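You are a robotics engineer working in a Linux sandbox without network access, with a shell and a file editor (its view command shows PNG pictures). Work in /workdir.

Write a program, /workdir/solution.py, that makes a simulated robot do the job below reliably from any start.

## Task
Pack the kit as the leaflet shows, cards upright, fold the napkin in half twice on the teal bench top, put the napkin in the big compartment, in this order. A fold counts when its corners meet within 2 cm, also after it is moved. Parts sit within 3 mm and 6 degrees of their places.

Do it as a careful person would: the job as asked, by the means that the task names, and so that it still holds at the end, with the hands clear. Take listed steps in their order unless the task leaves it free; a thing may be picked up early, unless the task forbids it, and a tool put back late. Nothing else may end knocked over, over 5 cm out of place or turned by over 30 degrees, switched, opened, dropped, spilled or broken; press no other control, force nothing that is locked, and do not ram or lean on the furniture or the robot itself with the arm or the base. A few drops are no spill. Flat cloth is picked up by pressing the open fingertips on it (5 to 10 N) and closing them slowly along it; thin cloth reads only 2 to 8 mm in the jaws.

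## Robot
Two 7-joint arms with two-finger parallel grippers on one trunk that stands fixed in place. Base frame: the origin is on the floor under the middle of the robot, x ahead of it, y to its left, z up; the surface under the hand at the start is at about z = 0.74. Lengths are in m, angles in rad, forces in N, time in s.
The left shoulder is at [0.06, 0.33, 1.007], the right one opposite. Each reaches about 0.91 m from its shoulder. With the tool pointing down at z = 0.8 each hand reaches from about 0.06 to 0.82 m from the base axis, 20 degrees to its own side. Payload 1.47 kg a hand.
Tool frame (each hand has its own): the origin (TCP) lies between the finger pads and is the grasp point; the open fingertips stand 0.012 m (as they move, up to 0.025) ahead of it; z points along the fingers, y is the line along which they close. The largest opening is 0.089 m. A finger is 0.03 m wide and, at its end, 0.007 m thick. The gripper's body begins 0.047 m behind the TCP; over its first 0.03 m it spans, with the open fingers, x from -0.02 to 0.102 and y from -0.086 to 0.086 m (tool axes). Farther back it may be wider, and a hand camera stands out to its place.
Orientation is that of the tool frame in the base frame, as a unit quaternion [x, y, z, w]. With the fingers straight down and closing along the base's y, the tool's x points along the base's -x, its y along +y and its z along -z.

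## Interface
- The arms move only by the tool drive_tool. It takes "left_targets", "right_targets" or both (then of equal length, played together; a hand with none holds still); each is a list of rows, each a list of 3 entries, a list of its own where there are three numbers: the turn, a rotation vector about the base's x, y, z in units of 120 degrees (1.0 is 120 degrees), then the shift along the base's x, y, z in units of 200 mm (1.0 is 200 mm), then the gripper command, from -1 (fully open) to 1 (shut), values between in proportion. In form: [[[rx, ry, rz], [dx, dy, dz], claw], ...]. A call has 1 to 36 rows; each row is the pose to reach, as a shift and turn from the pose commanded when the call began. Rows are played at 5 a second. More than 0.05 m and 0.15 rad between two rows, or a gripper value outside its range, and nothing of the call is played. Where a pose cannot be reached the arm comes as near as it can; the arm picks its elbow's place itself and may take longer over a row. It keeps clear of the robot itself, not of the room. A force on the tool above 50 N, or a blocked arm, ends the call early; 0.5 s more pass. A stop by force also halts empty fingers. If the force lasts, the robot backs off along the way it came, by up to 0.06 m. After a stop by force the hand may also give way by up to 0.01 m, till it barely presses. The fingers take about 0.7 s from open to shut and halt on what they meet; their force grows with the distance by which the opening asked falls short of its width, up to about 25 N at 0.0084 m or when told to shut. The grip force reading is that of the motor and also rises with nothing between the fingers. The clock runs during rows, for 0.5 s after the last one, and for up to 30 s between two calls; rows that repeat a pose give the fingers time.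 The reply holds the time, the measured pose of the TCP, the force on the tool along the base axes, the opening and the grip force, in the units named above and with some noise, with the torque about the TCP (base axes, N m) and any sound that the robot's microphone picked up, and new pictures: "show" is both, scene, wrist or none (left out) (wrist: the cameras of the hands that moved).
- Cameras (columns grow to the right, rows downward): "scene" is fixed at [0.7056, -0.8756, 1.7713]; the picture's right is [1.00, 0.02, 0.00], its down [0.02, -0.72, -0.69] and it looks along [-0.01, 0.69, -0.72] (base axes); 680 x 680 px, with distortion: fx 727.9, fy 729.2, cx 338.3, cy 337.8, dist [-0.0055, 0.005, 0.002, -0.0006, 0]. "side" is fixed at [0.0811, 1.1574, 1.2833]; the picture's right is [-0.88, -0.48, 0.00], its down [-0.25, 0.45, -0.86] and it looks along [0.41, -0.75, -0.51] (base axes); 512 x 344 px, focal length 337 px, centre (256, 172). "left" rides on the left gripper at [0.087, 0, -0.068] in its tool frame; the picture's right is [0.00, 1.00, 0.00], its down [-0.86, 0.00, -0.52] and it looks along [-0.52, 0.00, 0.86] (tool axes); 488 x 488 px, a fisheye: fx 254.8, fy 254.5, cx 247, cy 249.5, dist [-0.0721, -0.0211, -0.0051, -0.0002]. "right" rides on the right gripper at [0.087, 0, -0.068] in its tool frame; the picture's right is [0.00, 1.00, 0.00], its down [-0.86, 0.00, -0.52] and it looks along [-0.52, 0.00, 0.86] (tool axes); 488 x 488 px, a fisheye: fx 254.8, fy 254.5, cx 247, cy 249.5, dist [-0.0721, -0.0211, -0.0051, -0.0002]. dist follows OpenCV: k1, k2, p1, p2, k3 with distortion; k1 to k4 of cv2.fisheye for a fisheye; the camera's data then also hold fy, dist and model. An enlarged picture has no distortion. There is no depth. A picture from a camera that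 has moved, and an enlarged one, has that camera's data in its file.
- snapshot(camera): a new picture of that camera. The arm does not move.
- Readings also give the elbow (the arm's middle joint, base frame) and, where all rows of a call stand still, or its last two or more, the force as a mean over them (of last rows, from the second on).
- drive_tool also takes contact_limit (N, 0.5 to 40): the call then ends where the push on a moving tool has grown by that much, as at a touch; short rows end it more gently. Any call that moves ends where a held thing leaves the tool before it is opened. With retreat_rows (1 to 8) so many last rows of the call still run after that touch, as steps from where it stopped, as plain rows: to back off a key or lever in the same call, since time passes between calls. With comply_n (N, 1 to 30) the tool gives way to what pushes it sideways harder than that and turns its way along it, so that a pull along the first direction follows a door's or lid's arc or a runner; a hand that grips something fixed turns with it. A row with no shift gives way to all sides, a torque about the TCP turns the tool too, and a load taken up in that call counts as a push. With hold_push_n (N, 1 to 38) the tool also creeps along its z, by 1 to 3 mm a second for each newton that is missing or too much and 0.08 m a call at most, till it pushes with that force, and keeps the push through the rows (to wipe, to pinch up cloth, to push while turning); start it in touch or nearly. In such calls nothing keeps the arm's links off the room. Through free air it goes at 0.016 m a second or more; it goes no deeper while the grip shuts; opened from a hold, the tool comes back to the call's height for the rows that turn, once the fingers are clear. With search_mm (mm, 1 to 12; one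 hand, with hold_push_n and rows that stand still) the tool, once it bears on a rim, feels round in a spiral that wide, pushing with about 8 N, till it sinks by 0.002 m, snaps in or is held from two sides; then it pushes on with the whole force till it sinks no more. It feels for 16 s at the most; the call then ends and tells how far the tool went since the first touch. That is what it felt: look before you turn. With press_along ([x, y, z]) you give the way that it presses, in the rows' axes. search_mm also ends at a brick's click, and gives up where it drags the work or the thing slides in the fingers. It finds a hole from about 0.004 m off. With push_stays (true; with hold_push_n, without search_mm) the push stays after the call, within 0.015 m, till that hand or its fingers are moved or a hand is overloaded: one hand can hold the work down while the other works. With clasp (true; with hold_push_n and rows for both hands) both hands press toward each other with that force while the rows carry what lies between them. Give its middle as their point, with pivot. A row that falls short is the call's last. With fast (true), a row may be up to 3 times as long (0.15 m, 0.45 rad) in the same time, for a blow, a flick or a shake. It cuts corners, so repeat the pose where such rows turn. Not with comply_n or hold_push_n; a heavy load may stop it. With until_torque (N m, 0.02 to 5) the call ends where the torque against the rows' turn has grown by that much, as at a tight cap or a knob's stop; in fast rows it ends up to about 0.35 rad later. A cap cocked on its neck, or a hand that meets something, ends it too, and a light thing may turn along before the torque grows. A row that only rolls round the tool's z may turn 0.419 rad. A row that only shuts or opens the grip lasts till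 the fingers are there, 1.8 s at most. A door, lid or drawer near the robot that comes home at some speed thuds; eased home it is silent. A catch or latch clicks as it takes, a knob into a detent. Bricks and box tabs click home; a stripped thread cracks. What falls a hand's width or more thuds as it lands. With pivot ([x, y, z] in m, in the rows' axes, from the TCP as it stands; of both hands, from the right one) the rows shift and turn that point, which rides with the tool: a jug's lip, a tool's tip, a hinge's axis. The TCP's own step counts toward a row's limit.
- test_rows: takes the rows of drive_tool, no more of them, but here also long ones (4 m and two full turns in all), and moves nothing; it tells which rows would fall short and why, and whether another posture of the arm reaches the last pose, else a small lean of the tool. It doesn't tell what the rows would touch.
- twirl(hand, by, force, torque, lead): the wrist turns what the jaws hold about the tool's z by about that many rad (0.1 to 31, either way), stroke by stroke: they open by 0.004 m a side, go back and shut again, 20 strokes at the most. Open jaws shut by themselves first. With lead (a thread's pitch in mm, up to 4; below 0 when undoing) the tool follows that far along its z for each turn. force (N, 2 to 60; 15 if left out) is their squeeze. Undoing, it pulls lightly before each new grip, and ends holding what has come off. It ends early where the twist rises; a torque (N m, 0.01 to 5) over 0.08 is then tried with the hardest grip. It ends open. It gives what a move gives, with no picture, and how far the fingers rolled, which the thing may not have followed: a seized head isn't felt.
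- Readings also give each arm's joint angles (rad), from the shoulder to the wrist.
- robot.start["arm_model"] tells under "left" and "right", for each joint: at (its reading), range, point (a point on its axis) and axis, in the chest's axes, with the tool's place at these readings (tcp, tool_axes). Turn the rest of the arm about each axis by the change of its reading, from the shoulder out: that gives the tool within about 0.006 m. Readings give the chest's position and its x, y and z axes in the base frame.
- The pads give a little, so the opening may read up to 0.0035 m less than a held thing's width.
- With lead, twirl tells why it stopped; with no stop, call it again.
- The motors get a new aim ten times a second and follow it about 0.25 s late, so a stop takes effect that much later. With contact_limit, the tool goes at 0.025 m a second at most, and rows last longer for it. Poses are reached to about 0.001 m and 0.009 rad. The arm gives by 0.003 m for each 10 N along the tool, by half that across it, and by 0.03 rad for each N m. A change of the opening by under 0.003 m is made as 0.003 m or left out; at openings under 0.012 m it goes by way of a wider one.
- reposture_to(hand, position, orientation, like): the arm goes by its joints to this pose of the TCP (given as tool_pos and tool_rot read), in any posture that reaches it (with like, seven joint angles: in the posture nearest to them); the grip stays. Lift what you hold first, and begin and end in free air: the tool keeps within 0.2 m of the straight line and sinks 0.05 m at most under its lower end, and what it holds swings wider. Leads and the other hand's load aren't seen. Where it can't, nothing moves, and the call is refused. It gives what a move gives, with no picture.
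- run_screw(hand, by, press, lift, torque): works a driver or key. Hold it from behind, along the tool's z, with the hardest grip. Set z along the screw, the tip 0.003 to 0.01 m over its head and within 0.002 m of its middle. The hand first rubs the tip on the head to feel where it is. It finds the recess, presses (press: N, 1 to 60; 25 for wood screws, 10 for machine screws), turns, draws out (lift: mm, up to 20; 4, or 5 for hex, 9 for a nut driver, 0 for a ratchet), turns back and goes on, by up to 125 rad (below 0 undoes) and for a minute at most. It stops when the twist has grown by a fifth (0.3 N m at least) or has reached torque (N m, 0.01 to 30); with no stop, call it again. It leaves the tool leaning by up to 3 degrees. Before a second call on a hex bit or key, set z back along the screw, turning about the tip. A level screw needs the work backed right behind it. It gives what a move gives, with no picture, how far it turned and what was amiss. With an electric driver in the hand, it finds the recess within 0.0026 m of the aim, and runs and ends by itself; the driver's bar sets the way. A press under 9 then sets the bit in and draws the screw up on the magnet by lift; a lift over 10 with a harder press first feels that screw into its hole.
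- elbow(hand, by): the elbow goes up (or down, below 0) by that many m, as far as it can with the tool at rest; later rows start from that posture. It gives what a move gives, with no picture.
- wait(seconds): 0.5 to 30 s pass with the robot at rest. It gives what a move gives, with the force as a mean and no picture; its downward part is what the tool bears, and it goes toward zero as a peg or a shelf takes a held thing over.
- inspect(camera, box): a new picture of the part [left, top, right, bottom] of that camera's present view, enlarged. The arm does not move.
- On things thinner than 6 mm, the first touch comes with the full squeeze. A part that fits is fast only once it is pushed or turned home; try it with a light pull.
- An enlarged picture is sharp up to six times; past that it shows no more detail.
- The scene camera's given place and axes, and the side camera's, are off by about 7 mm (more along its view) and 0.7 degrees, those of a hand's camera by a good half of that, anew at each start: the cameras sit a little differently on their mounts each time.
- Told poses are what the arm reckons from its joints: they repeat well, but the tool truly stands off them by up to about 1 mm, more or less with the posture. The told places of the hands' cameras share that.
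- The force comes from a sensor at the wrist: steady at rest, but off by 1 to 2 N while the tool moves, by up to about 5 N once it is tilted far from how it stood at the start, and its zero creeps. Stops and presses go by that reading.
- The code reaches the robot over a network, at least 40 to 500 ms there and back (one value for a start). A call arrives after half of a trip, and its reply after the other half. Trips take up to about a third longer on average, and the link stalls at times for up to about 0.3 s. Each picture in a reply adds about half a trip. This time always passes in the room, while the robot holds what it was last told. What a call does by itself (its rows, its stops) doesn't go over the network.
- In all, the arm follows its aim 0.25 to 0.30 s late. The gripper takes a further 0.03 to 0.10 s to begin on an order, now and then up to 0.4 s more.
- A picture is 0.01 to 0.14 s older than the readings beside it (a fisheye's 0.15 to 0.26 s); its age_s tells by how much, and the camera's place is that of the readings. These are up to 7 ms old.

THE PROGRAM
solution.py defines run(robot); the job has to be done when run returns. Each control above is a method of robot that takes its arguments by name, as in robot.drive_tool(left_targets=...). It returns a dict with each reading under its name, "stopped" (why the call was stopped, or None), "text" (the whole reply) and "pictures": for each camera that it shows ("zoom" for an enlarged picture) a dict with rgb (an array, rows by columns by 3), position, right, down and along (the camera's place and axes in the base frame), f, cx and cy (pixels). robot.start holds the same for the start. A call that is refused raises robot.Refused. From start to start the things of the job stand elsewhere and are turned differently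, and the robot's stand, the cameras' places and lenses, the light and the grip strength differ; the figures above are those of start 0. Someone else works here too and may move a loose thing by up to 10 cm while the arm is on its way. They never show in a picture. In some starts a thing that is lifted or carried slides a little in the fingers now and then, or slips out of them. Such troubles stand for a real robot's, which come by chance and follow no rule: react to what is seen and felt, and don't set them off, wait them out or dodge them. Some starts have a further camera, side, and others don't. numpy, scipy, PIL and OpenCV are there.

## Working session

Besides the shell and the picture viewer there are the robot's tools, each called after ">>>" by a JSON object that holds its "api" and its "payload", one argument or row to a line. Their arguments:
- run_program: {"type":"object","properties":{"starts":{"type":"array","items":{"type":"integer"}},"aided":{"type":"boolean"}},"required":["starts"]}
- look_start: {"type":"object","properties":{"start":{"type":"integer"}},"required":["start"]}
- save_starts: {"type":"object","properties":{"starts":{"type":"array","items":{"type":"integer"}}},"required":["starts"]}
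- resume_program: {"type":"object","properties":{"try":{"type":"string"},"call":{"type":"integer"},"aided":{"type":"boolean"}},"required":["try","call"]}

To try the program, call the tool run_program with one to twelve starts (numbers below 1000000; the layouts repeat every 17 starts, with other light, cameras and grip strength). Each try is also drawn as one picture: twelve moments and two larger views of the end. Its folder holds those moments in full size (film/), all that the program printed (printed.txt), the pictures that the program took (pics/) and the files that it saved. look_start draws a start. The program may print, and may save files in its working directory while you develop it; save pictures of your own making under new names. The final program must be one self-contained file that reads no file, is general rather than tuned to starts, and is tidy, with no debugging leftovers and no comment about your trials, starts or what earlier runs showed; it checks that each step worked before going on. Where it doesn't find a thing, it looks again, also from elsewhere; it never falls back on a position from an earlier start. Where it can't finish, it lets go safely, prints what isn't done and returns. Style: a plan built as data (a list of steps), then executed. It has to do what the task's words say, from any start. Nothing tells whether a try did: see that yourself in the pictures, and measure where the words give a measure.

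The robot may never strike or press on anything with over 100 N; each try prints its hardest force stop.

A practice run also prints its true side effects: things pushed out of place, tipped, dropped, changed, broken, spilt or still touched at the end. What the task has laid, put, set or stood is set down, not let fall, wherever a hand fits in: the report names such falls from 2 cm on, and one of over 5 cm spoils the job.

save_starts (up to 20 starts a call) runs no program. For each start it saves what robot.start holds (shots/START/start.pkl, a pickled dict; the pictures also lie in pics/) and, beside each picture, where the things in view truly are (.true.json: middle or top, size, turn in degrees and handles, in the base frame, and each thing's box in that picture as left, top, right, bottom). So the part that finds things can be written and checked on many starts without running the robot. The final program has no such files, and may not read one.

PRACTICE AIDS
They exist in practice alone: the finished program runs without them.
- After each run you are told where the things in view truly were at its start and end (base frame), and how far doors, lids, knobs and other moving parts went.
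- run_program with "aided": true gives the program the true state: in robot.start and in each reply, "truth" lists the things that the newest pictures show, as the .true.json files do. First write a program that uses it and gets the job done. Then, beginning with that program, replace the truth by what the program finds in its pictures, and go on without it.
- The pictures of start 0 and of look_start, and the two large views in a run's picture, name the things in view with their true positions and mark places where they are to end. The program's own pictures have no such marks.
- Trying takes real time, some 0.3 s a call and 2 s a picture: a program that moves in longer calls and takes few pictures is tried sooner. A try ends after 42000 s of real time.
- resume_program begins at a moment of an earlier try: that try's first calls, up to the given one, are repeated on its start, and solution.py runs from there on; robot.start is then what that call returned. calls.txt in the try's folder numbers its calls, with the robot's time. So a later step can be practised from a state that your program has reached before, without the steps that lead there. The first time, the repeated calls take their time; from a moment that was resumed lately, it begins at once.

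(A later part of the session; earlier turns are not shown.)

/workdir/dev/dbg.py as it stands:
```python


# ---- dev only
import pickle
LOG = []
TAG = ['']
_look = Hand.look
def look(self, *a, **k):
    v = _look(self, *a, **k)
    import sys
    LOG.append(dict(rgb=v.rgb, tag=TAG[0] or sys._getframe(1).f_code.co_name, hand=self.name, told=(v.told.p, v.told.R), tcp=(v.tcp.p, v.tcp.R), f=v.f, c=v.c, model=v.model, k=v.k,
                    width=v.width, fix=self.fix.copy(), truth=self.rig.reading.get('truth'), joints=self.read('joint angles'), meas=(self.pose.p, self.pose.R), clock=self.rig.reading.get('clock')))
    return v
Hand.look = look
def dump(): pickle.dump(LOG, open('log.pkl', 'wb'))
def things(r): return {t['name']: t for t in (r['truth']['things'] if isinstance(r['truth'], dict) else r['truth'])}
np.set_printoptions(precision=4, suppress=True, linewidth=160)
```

```bash
cd /workdir && ls dev && wc -l dev/p[0-9]_*.py && cat b.sh
```

```text
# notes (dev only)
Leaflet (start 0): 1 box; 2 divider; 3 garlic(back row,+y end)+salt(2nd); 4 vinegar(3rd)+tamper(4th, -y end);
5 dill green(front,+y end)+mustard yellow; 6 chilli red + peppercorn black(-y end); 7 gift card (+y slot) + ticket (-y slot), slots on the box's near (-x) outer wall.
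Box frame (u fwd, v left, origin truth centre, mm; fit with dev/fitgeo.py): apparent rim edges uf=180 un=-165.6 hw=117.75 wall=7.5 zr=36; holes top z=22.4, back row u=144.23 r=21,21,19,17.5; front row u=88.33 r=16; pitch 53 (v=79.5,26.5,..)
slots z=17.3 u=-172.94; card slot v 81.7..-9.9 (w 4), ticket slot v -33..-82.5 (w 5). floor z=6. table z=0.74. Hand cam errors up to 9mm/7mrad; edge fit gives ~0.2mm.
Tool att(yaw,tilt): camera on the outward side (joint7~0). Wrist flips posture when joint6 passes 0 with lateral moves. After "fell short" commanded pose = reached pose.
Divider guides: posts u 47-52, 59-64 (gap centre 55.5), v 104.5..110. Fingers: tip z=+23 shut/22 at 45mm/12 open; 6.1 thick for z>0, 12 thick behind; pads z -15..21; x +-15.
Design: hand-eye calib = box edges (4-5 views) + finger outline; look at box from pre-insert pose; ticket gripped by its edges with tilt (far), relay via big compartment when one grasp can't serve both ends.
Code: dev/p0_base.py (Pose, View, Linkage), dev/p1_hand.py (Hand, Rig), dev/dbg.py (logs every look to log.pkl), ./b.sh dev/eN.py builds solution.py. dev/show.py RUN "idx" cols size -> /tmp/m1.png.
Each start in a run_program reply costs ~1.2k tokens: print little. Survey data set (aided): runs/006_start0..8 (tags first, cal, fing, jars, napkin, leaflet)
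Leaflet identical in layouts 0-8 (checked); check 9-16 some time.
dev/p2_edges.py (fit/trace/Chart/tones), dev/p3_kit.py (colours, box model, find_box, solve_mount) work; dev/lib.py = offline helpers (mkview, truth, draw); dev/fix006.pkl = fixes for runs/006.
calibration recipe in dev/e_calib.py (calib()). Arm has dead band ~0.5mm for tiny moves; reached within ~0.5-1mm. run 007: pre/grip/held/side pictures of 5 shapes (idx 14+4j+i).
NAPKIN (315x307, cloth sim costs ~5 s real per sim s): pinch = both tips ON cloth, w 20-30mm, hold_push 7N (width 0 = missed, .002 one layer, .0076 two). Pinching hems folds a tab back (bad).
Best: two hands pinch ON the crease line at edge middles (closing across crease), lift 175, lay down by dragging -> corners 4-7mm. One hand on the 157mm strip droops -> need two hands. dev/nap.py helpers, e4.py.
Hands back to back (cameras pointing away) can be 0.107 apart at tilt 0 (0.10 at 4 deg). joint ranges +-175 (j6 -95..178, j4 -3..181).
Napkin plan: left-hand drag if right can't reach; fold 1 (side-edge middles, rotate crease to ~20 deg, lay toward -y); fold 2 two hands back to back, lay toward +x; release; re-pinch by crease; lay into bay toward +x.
dev/p7_napkin.py (Cloth, find_cloth) good; dev/p8_fold.py (drag + fold 1 work, run 015). Build: ./b.sh dev/cal.py dev/e6.py. Pinch must close ALONG a free edge. Fold 2 pinch (w40, 7.5N) took only the top layer (width .0026).
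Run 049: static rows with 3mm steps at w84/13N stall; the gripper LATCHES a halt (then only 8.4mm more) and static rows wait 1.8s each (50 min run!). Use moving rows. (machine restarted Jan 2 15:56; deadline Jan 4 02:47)
Run 050: fold-2 w=84 latches weak (right 7-8mm, 10-16N); going back to w=54.
Run 051: fold 2 w54 new geometry OK (18mm; let_go shifted top half 13mm); rear-finger undo moved only top layer (26mm). Resume 051_start6 call 133 = square facing the wall. Trying pin tails + move front finger.
Run 052: stow with pinned tails + FRONT finger undo (land at y=+22) works: 14mm, flat.
NEW BUILD: ./b.sh dev/pk.py dev/full.py (whole job; p9_job.py = final plan/run; say/probe/peek lines are dev only). Troubles depend on the start NUMBER, not the layout (21: chilli slips).
Run 054: pinch apex is NODE-LOCKED (OFF1=5 jumped 13mm) -> OFF1=0. Shear -5 is intrinsic. Stow adds +0..9 to bottom half => lay fold 2 AWAY from robot (A leading, c1 on top). Steep lay tucked the bottom hem. Cards lean after release/tap -> straighten().
Run 055: fold 2 away from robot reachable (W high+low). w54 pinch jams when >2mm off the TOP layer's middle; cumulative shifts -> node jump. delta (inner slip 8-10) absent for wide pinches (w86). Stow flap tucks under (start 34) -> try roll.
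base.py
cal.py
core.py
dbg.py
e1.py
e2.py
e3.py
e4.py
e5.py
e6.py
e7.py
e8.py
e9.py
e_calib.py
fitgeo.py
fix006.pkl
full.py
k1.py
k2.py
k3.py
lib.py
mkresume.py
nap.py
nap_only.py
nx.py
old_fold.py
old_fold2.py
old_fold3.py
p0_base.py
p1_hand.py
p2_edges.py
p3_kit.py
p4_parts.py
p5_plan.py
p6_pack.py
p7_napkin.py
p8_fold.py
p9_job.py
pk.py
plan_t.py
rc.py
rect.py
res.py
show.py
  222 dev/p0_base.py
  206 dev/p1_hand.py
  191 dev/p2_edges.py
  104 dev/p3_kit.py
  162 dev/p4_parts.py
   86 dev/p5_plan.py
  318 dev/p6_pack.py
   68 dev/p7_napkin.py
  232 dev/p8_fold.py
   42 dev/p9_job.py
 1631 total
#!/bin/bash
# dev build: parts + debug hooks + experiment files
cd /workdir; cat dev/p[0-9]_*.py dev/dbg.py "$@" > solution.py; python3 -m py_compile solution.py
```

```bash
cd /workdir && cat dev/p8_fold.py
```

```text
# ---------------------------------------------------------------- handling cloth

def stroke(rig, hands, start, end, force, way=0 * UP):
    """Presses the fingertips on the cloth and slowly shuts or opens them; given a way, only the finger on that side moves."""
    wide = max(start, end)
    ramp = [*np.linspace(wide, wide - 0.016, 5), *np.arange(wide - 0.022, 0.0135, -0.006), 0]
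    widths = [start] * 6 + (ramp if start > end else ramp[::-1]) + [end] * 3
    shifts = [(width - start) / 2 * way + 0.6 * (fingertip(width) - fingertip(start)) * UP for width in widths]
    rig.play({hand: [hand.pose + shift for shift in shifts] for hand in hands},
             {hand: [claw_for(width) for width in widths] for hand in hands}, hold_push_n=force, press_along=[0, 0, -1])
    say(' stroke', [(h.width, float(h.read('finger_force')), float(h.read('contact_force')[2])) for h in hands], rig.reading['clock'])


def pinch(rig, hands, opening, force, aside, way=0 * UP):
    """Gathers a pleat in each hand. If a loop of it props the jaws open, undoes it and tries a little aside."""
    poses = {hand: hand.pose for hand in hands}
    for share in (1, -2, 3, -4, 5):
        stroke(rig, hands, opening, 0, force, way)
        rig.move({hand: [hand.pose + 0.007 * UP] for hand in hands}, hold=2)
        say('pinch', [(h.name, h.width, float(h.read('finger_force'))) for h in hands])
        amiss = [hand for hand in hands if not 0.001 < hand.width < 0.007]
        if not amiss:
            return
        rig.move({hand: [hand.pose + -0.003 * UP] for hand in hands})
        stroke(rig, hands, 0, opening, 7, way)
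        poses = {hand: pose + share * (hand in amiss) * aside for hand, pose in poses.items()}
        rig.move({hand: [hand.pose + 0.012 * UP, pose + 0.008 * UP, pose] for hand, pose in poses.items()})
    raise Trouble('the napkin cannot be pinched')


def let_go(rig, way, opening, wipe):
    """Opens the fingers ahead, wipes the pleat over with the finger behind it, and lifts the hands."""
    steps = [(share * opening, 0.0) for share in (0.35, 0.7, 1, 1)] + [(opening, share) for share in (0.3, 0.6, 1)]
    paths = {hand: [hand.pose + (width / 2 * (way + abs(hand.pose.R[2, 1]) * UP) + share * (wipe * way + 0.008 * UP))
                    for width, share in steps] for hand in rig.hands}
    rig.play(paths, {hand: [claw_for(width) for width, _ in steps] for hand in rig.hands})
    rig.move({hand: [hand.arm.eased(hand.pose + 0.1 * UP)] for hand in rig.hands})


def tip_frame(hand):
    return upright(hand.pose([0, 0, fingertip(hand.width)]), hand.pose.yaw)


def pair_frame(rig):
    """A frame between the fingertips of both hands, with x from the right to the left one."""
    right, left = tip_frame(rig.right).p, tip_frame(rig.left).p
    return upright((right + left) / 2, bearing(left - right))


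def pull_taut(rig):
    """Draws the hands apart till the cloth between them pulls."""
    way = pair_frame(rig).R[:, 0]
    rig.move({hand: [hand.arm.eased(hand.pose + 0.023 * UP)] for hand in rig.hands}, pace=0.02, hold=1)
    for step in [0.012] + [0.002] * 9:
        rig.move({hand: [hand.arm.eased(hand.pose + step * hand.side * way)] for hand in rig.hands}, hold=2)
        pull = -(rig.left.read('contact_force') - rig.right.read('contact_force')) @ way / 2
        if pull > 1.5:
            break
    say('taut', round(norm(rig.left.pose.p - rig.right.pose.p), 4), round(pull, 2))


def carry_cloth(rig, grips, start, frames, pace):
    stopped = rig.carry(grips, between(start, frames, pace))
    if stopped or any(hand.width < 0.001 for hand in grips):
        raise Trouble(f'the napkin cannot be carried: {stopped or "it slipped"}')


def hang_and_lay(rig, drop, end, way, rolls, run_up):
    """Lifts the cloth till it hangs by so much from both hands, and draws it out flat along the way till they are at the end.

    Over the run-up they sink but slowly, so that the hems trail. They lean along the way by the rolls:
    by the first while the cloth hangs, by the second at the end.
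    """
    def rolled(frame, angle):
        return Pose(frame.p, turn(angle * np.cross(UP, way)) @ frame.R)

    frame = pair_frame(rig)
    grips = {hand: frame.inv() @ hand.pose for hand in rig.hands}
    low = rolled(end, rolls[0]) + ((drop - 0.01) * (UP - way) - 0.015 * way)
    top = low + (0.045 * UP - run_up * way)
    end = rolled(end, rolls[1]) + 0.007 * np.sin(rolls[1]) * UP
    carry_cloth(rig, grips, frame, [frame.at_height(top.p[2])] + [top] * 6, 0.03)
    peek(rig, 'hang', way)
    carry_cloth(rig, grips, top, [low, end + (0.016 * UP - 0.02 * way), end], 0.02)
    peek(rig, 'laid', way)


# ---------------------------------------------------------------- folding

class Folder:
    """Keeps track of the napkin, folds it beside the box and draws it into the big compartment."""

    def __init__(self, rig, packer):
        self.rig, self.packer = rig, packer
        self.cloth, self.size = None, None

    @property
    def wall(self):
        """The y of the box's left side at its widest."""
        return self.packer.box([[-0.18, 0.118, 0], [0.18, 0.118, 0]])[:, 1].max()

    def see(self, near, height):
        """Looks down on the napkin, first over the given point and then round it."""
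        hand = self.rig.left
        self.rig.right.park()
        hand.grip(OPEN)
        spots = [near + np.array(shift) for shift in ([0, 0, 0], [0, 0.15, 0], [-0.15, -0.15, 0], [0.1, 0, 0])]
        for _ in range(7):
            spot = np.clip(spots.pop(0), [0.36, -0.3, BENCH], [0.7, 0.65, BENCH])
            hand.go(hand.arm.eased(overhead(spot, 0, height)), hold=3)
            view = hand.look()
            self.cloth = find_cloth(view)
            if self.cloth:
                pixels = view.project(self.cloth.outline)
                if view.inside(pixels, 12).all() and not sample(cv2.dilate(gripper_mask(view), np.ones((9, 9))), pixels).any():
                    peek(self, 'seen', view)
                    return
                spots.insert(0, self.cloth.frame.p)
                height = min(0.48, height + 0.03)
            if not spots:
                break
        raise Trouble('the napkin is not to be seen whole')

    def touch_down(self, spots, opening, layers):
        """Brings each hand's open fingertips just over its spot (point, yaw, tilt), unless the napkin has been moved."""
        poses = {hand: tips_at(point + (0.003 + 0.0015 * layers) * UP, yaw, tilt, opening) for hand, (point, yaw, tilt) in spots.items()}
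        middle = np.mean([pose.p for pose in poses.values()], 0)
        for hand, pose in poses.items():
            hand.grip(opening)
            apart = (pose.p - middle) * max(0, 0.14 / (norm(pose.p - middle) + 1e-9) - 1)
            hand.go(hand.arm.eased(pose + (0.07 * UP + apart)), hold=2)
        if not self.cloth.lies_in(self.rig.left.look()):
            self.see(self.cloth.frame.p, 0.4)
            raise Moved('the napkin does not stay where it is')
        self.rig.move({hand: [pose + 0.02 * UP, pose] for hand, pose in poses.items()}, pace=0.025)

    def slide(self, point, yaw, layers, start, goal):
        """Presses the left hand's open fingertips on a point of the cloth, and slides it along from one frame to another."""
        hand = self.rig.left
        self.touch_down({hand: (point, yaw, 0.0)}, 0.08, layers)
        path = between(hand.pose, [goal @ start.inv() @ hand.pose], 0.02, 0.25)
        hand.play([hand.pose] * 6 + path, hold_push_n=3, press_along=[0, 0, -1])
        hand.move(hand.pose + 0.04 * UP)

    def confirm(self, angle, shares):
        """Makes sure that the napkin's sides along and across the heading are these shares of its full size."""
        excess = self.cloth.sides(angle) - self.size * np.array(shares)[:, None]
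        say('excess', excess.ravel() * 1000)
        if abs(excess).max() > 0.025:
            raise Trouble('the napkin does not lie neatly folded')

    def find(self):
        self.see(self.packer.box([0, 0.36, 0]), 0.4)
        self.size = 1.03 * self.cloth.sides(0).mean()

    def side_spots(self):
        right, left = self.cloth.line(np.pi / 2, 0.5, 0.02)
        yaw = bearing(left - right)
        near = heading(yaw + np.pi / 2)
        return {self.rig.right: (right + OFF1[0] * near, yaw, rad(4)), self.rig.left: (left + OFF1[1] * near, yaw, 0.0)}

    def draw_near(self):
        """Slides the napkin toward the robot by its near edge, till the right hand reaches the middle of its side."""
        for _ in range(3):
            point, far = self.cloth.line(0, 0.5, 0.03)
            start, goal = upright(point, bearing(far - point)), upright([0.31, self.wall + 0.18, BENCH])
            if self.rig.right.arm.spare(tips_at(*self.side_spots()[self.rig.right], 0)) > 0.012:
                return
            self.slide(point, start.yaw, 1, start, goal)
            self.see(goal([0.13, 0, 0]), 0.4)
        raise Trouble('the napkin cannot be drawn within reach')

    def fold_first(self):
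        """Lifts the napkin by the middles of two sides, and lays it down as a strip."""
        self.draw_near()
        rig, half = self.rig, self.cloth.sides(np.pi / 2)[1].mean() / 2
        self.touch_down(self.side_spots(), 0.036, 1)
        pinch(rig, rig.hands, 0.036, 7.5, 0.003 * self.cloth.facing(0).R[:, 0])
        pull_taut(rig)
        strip = upright([0.43, min(self.wall + 0.25, 0.335), BENCH + 0.005], rad(30))
        way = -strip.R[:, 1]
        hang_and_lay(rig, half - 0.014, strip + half / 2 * way, way, (rad(22), rad(10)), 0.05)
        let_go(rig, way, 0.04, 0.025)
        self.see(strip.p, 0.34)
        self.confirm(rad(30), (1, 0.5))

    def fold_second(self):
        """Lifts the strip by its middle, and lays it down as a square."""
        rig, half, along = self.rig, self.cloth.sides(rad(120))[1].mean() / 2, self.cloth.facing(rad(30)).R[:, 0]
        right, left = self.cloth.line(rad(120), 0.5, 0.018) + np.outer(OFF2, along)
        yaw = bearing(left - right)
        self.touch_down({rig.right: (right, yaw + np.pi, -rad(2)), rig.left: (left, yaw, 0.0)}, 0.054, 2)
        pinch(rig, rig.hands, 0.054, 10, 0.003 * along)
        crease = upright([0.505, self.wall + 0.115, BENCH + 0.006], np.pi / 2)
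        way = -crease.R[:, 1]
        hang_and_lay(rig, half - 0.027, crease, way, (rad(35), rad(3)), 0.085)
        let_go(rig, way, 0.055, 0.025)
        self.see(crease.p, 0.28)
        self.confirm(0, (0.5, 0.5))

    def turn_to_box(self):
        """Slides the folded napkin round till its last crease faces the side of the big compartment."""
        start, goal = self.cloth.facing(0), self.packer.box @ upright([BAY[0], 0.25, 0], -np.pi / 2)
        self.slide(start.p, start.yaw + rad(45), 4, start, goal)
        self.see(goal.p, 0.27)
        self.confirm(goal.yaw, (0.5, 0.5))

    def stow(self):
        """Draws the napkin crease first over the box's side. One finger pins its corners while the other spreads it out again."""
        hand, box = self.rig.left, self.packer.box
        point, far = self.cloth.line(box.yaw + np.pi / 2, 0.5, MID3)
        back = unit(far - point)
        self.touch_down({hand: (point, bearing(back) - np.pi / 2, 0.0)}, 0.086, 4)
        pinch(self.rig, [hand], 0.086, 12, 0.004 * back, -back)
        peek(self.rig, 'pinched', -back)
        start = tip_frame(hand)
        path = [(0.18, 0.065), (0.08, 0.065), (0.0, 0.032), (0.01, 0.02), (0.022, 0.012)]
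        carry_cloth(self.rig, {hand: start.inv() @ hand.pose}, start, [box @ Pose([BAY[0], y, z]) for y, z in path], 0.018)
        peek(self.rig, 'landed', -box.R[:, 1])
        stroke(self.rig, [hand], 0, 0.086, 7, -box.R[:, 1])
        hand.move(hand.arm.eased(hand.pose + 0.1 * UP))
        hand.grip(OPEN)
        hand.go(hand.arm.eased(overhead(box(BAY), -0.4, 0.26)), hold=3)
        view = hand.look()
        peek(self, 'stowed', view)
        self.cloth = find_cloth(view, FLOOR + 0.003)
        if not self.cloth or abs(box.inv()(self.cloth.outline) - BAY)[:, :2].max() > 0.11:
            raise Trouble('the napkin does not lie in the big compartment')
        self.confirm(box.yaw, (0.5, 0.5))
OFF1, OFF2, MID3 = (0.0, 0.0), (0.0, 0.001), 0.0645
```

```bash
cd /workdir && cat dev/p7_napkin.py dev/p9_job.py dev/dbg.py dev/full.py dev/nap_only.py dev/pk.py
```

```text
# ---------------------------------------------------------------- the napkin

class Cloth:
    """The napkin's outline on the bench."""

    def __init__(self, outline):
        self.outline = outline
        middle, _, angle = cv2.minAreaRect((outline[:, :2] / MM).astype(np.float32))
        self.frame = upright([middle[0] * MM, middle[1] * MM, BENCH], rad(angle))

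    def facing(self, angle):
        """Its frame, with x along the side nearest to this heading."""
        return upright(self.frame.p, angle + wrap(self.frame.yaw - angle, np.pi / 2))

    def corners(self, angle):
        """Its corners in that frame's order: back right, front right, front left, back left."""
        local = self.facing(angle).inv()(self.outline)
        return np.array([self.outline[np.argsort(local @ [x, y, 0])[-2:]].mean(0)
                         for x, y in ((-1, -1), (1, -1), (1, 1), (-1, 1))])

    def sides(self, angle):
        """The lengths of its two sides along the heading, and of the two across it."""
        points = self.corners(angle)
        return norm(points - np.roll(points, -1, 0), axis=1)[[0, 2, 1, 3]].reshape(2, 2)

    def line(self, angle, share, inset):
        """Two points inset from its edges on a line along the heading, at this share of its width from the right."""
        points = self.corners(angle)
        back, front = points[:2] + share * (points[:1:-1] - points[:2])
        frame = upright((back + front) / 2, bearing(front - back))
        x, y, _ = frame.inv()(self.outline).T
        near = (abs(y) < 0.015) & (abs(x) > 0.35 * norm(front - back))
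        ends = [np.median(x[near & (x * side > 0)]) if (near & (x * side > 0)).any()
                else side * norm(front - back) / 2 for side in (-1, 1)]
        return frame([[ends[0] + inset, 0, 0], [ends[1] - inset, 0, 0]])

    def lies_in(self, view):
        """Tells if the picture has no bench top inside this outline and no red check just outside it."""
        chart = Chart([view], self.frame.p - 0.26, self.frame.p + 0.26)
        (tone, seen), = chart.seen(0.003)
        cells = ((self.outline - chart.grid[0, 0])[:, 1::-1] / chart.cell).round().astype(np.int32)
        inside = cv2.fillPoly(np.zeros(seen.shape, np.uint8), [cells], 1)
        seen = seen & (norm(chart.grid - view.eye.p, axis=-1) < 0.35)
        bare = seen & (cv2.erode(inside, np.ones((5, 5))) > 0) & (abs(tone[..., :2]).max(-1) < 0.08)
        red = seen & (cv2.dilate(inside, np.ones((7, 7))) < cv2.dilate(inside, np.ones((15, 15)))) & (tone[..., 0] > 0.7)
        say(' lies', int(bare.sum()), int(red.sum()))
        return bare.sum() + 4 * red.sum() < 60


def find_cloth(view, height=0.002):
    """The outline of the red and white check in one picture, or None."""
    def disc(cells):
        return cv2.getStructuringElement(cv2.MORPH_ELLIPSE, (cells, cells))

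    chart = Chart([view], view.eye.p - 0.5, view.eye.p + 0.5, 0.0015)
    (tone, seen), = chart.seen(height)
    plain = seen & (tone[..., 1] > -0.13)
    red = cv2.morphologyEx((plain & (tone[..., 0] > 0.6)).astype(np.uint8), cv2.MORPH_OPEN, disc(3))
    check = cv2.morphologyEx(cv2.morphologyEx(red, cv2.MORPH_CLOSE, disc(25)), cv2.MORPH_OPEN, disc(25))
    if not check.any():
        return None
    white = np.percentile(tone[..., 0][check > 0], 10)
    cloth = (plain & (tone[..., 0] > 0.6 * white)).astype(np.uint8) & cv2.dilate(check, disc(45)) & cv2.dilate(red, disc(33))
    cloth = cv2.morphologyEx(cv2.morphologyEx(cloth, cv2.MORPH_CLOSE, disc(3)), cv2.MORPH_OPEN, np.ones((3, 3)))
    cells = max(cv2.findContours(cloth, cv2.RETR_EXTERNAL, cv2.CHAIN_APPROX_NONE)[0], key=cv2.contourArea)
    return Cloth(chart.grid[cells[:, 0, 1], cells[:, 0, 0]]) if cv2.contourArea(cells) * chart.cell ** 2 > 0.008 else None


# ---------------------------------------------------------------- the job

def make_plan(rig, packer, folder):
    """The steps of the job: (what it is, action, its arguments)."""
    return [
        ('raise the arms', rig.wake, ()),
        *[(f'calibrate the {name} camera', packer.calibrate, (name,)) for name in HANDS],
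        ('find the parts', packer.survey, ()),
        *[(f'pack the {name}', packer.pack, (name,)) for name in packer.parts],
        ('find the napkin', folder.find, ()),
        ('fold the napkin once', folder.fold_first, ()),
        ('fold the napkin again', folder.fold_second, ()),
        ('turn the napkin to the box', folder.turn_to_box, ()),
        ('put the napkin in the big compartment', folder.stow, ()),
        ('take the hands away', rig.withdraw, ()),
    ]


def carry_out(action, arguments):
    """Does one step, and begins it anew if what it needs has been moved."""
    for _ in range(3):
        try:
            return action(*arguments)
        except Moved:
            continue
    return action(*arguments)


def run(robot):
    rig = Rig(robot)
    packer = Packer(rig)
    plan = make_plan(rig, packer, Folder(rig, packer))
    for number, (_, action, arguments) in enumerate(plan):
        try:
            carry_out(action, arguments)
        except (Trouble, robot.Refused) as trouble:
            print(f'Stopped: {trouble}. Not done: ' + '; '.join(name for name, _, _ in plan[number:-1]) + '.')
            rig.withdraw()
            return
    print('The kit is packed, and the napkin lies folded in the big compartment.')


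# ---- dev only
import pickle
LOG = []
TAG = ['']
_look = Hand.look
def look(self, *a, **k):
    v = _look(self, *a, **k)
    import sys
    LOG.append(dict(rgb=v.rgb, tag=TAG[0] or sys._getframe(1).f_code.co_name, hand=self.name, told=(v.told.p, v.told.R), tcp=(v.tcp.p, v.tcp.R), f=v.f, c=v.c, model=v.model, k=v.k,
                    width=v.width, fix=self.fix.copy(), truth=self.rig.reading.get('truth'), joints=self.read('joint angles'), meas=(self.pose.p, self.pose.R), clock=self.rig.reading.get('clock')))
    return v
Hand.look = look
def dump(): pickle.dump(LOG, open('log.pkl', 'wb'))
def things(r): return {t['name']: t for t in (r['truth']['things'] if isinstance(r['truth'], dict) else r['truth'])}
np.set_printoptions(precision=4, suppress=True, linewidth=160)
def C(rig): return np.array(things(rig.reading)['napkin']['own_corners'])
def has(rig): return 'truth' in rig.reading and 'napkin' in things(rig.reading)
def rectify(v, f, w, h, cell=0.0005, z=0.002):
    xs = np.arange(-w / 2, w / 2, cell); ys = np.arange(h / 2, -h / 2, -cell)
    return sample(v.rgb, v.project(f(np.stack([*np.meshgrid(xs, ys), np.full((len(ys), len(xs)), z)], -1))))
def state(rig, tag, along, across=None):
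    if not has(rig): return
    c = C(rig); across = -np.cross(UP, along) if across is None else across; ints = lambda v: str((np.array(v) * 1000).round().astype(int).tolist()).replace(' ', '')
    pairs = [norm(c[i] - c[j]) for i in range(4) for j in range(i)]
    if min(pairs) > 0.2: return say(tag, 'open', ints(c[:, :2]))
    if max(pairs) > 0.2:
        a = unit((c[0] + c[3] - c[1] - c[2]) * [1, 1, 0]); b = -UP if tag == 'hang' else np.cross(UP, a)
        return say(tag, 'STRIP lower-top A', ints([(c[3] - c[0]) @ a, (c[3] - c[0]) @ b]), 'B', ints([(c[2] - c[1]) @ a, (c[2] - c[1]) @ b]))
    d = (c - c[1])[[2, 3, 0]]
    say(tag, 'SQUARE along', ints(d @ along), 'across', ints(d @ across), 'MAX', round(max(pairs) * 1000), things(rig.reading)['napkin']['lies_open'], round(rig.reading['clock']))
def peek(who, tag, what):
    if isinstance(who, Rig):
        if tag in ('landed', 'pinched') or tag == 'hang' and SHOTS: zoom(who, tip_frame(who.left).p - 0.08 * UP * (tag == 'hang'), 0.13)
        return state(who, tag, -UP if tag == 'hang' else -what, np.cross(UP, what))
    if tag == 'stowed':
        LOG.append(dict(rgb=rectify(what, who.packer.box @ Pose(BAY), 0.24, 0.24), tag='rect')); return state(who.rig, tag, who.packer.box.R[:, 1])
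    f = who.cloth.facing(rad(25)); big = who.cloth.sides(0).max() > 0.2
    LOG.append(dict(rgb=rectify(what, f, 0.38 if big else 0.22, 0.38 if who.cloth.sides(0).min() > 0.2 else 0.22), tag='rect'))
    x = f.R[:, 0]
    if has(who.rig) and not big:
        d = C(who.rig).mean(0) - f.p; x = max([-f.R[:, 0], f.R[:, 1]], key=lambda a: d @ a - np.cross(UP, a) @ d)
    state(who.rig, tag, x)
def aftermath(rig):
    rig.note(rig.robot.wait(seconds=2))
    r = rig.note(rig.robot.snapshot(camera='scene')); LOG.append(dict(rgb=r['pictures']['scene']['rgb'], tag='scene'))
SKIP = ()
def run(robot):
    rig = Rig(robot); packer = Packer(rig); folder = Folder(rig, packer); failed = False
    try:
        for name, action, arguments in make_plan(rig, packer, folder):
            if name.startswith(SKIP) or failed and name.startswith('pack'): continue
            say('==', name, round(rig.reading['clock']))
            try: carry_out(action, arguments)
            except (Trouble, robot.Refused) as e:
                print('TROUBLE', name, e); say('TROUBLE', e); aftermath(rig); rig.withdraw(); failed = True
                if not name.startswith('pack'): break
            if name.startswith('calibrate'): say('fix', str([(h.fix * 1000).round(3).tolist() for h in rig.hands]), str(packer.box.p.round(4).tolist()), str(round(packer.box.yaw, 4)))
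        print(' | '.join(s[4:] for s in SAID if s[4:].startswith(('seen S', 'stowed'))))
    finally: dump()

SHOTS = True
CAMS = {}
def zoom(rig, point, half=0.16, cam='scene', tag='z'):
    d = rig.robot.snapshot(camera=cam)['pictures'][cam] if cam not in CAMS else CAMS[cam]; CAMS[cam] = d
    v = View(d); px = v.project(np.array(point)); h = half * v.f[0] / norm(np.array(point) - v.eye.p)
    b = np.clip([px - h, px + h], 0, np.array(d['rgb'].shape[1::-1])).ravel().astype(int).tolist()
    try: r = rig.robot.inspect(camera=cam, box=b); LOG.append(dict(rgb=r['pictures']['zoom']['rgb'], tag=tag))
    except rig.robot.Refused: pass
SKIP = ('pack', 'find the parts', 'calibrate the right')
TN={'divider':'box divider','garlic bulb':'garlic bulb','salt pot':'salt pot','vinegar bottle':'vinegar bottle','tamper':'wooden tamper','dill jar':'dill seed jar','mustard jar':'mustard seed jar','chilli jar':'chilli flake jar','peppercorn jar':'peppercorn jar','gift card':'gift card','price ticket':'kit price ticket'}
SAID = []
def say(*a):
    f = lambda v: f'{v:.4f}' if isinstance(v, float) and 0 < abs(v) < 0.01 else f'{v:.2f}' if isinstance(v, float) else np.array2string(v, precision=1, floatmode='fixed', separator=',').replace(' ', '') if isinstance(v, np.ndarray) else str(v)
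    SAID.append(f'{len(LOG):3d} ' + ' '.join(map(f, a))); open('said.txt', 'w').write('\n'.join(SAID) + '\n')
def probe(pk, part, hand, held):
    r = pk.rig.reading
    if hand is None:
        if 'truth' in r and TN[part.name] in things(r): t = things(r)[TN[part.name]]; say('  true-placed', (np.array(t['centre']) - part.pose([0, 0, part.height / 2])) * 1000, 'tilt', t['tilt'])
        return
    LOG[-1]['held'] = (held.p, held.R); LOG[-1]['part'] = part.name
    if 'truth' in r and TN[part.name] in things(r):
        t = things(r)[TN[part.name]]; c = (hand.pose @ held)([0, 0, part.height / 2])
        say('  true-believed', (np.array(t['centre']) - c) * 1000, 'tilt', t['tilt'])

def aftermath(pk):
    rig = pk.rig; rig.note(rig.robot.wait(seconds=2))
    for h in rig.hands: h.look()
    r = rig.note(rig.robot.snapshot(camera='scene')); LOG.append(dict(rgb=r['pictures']['scene']['rgb'], tag='scene'))
```

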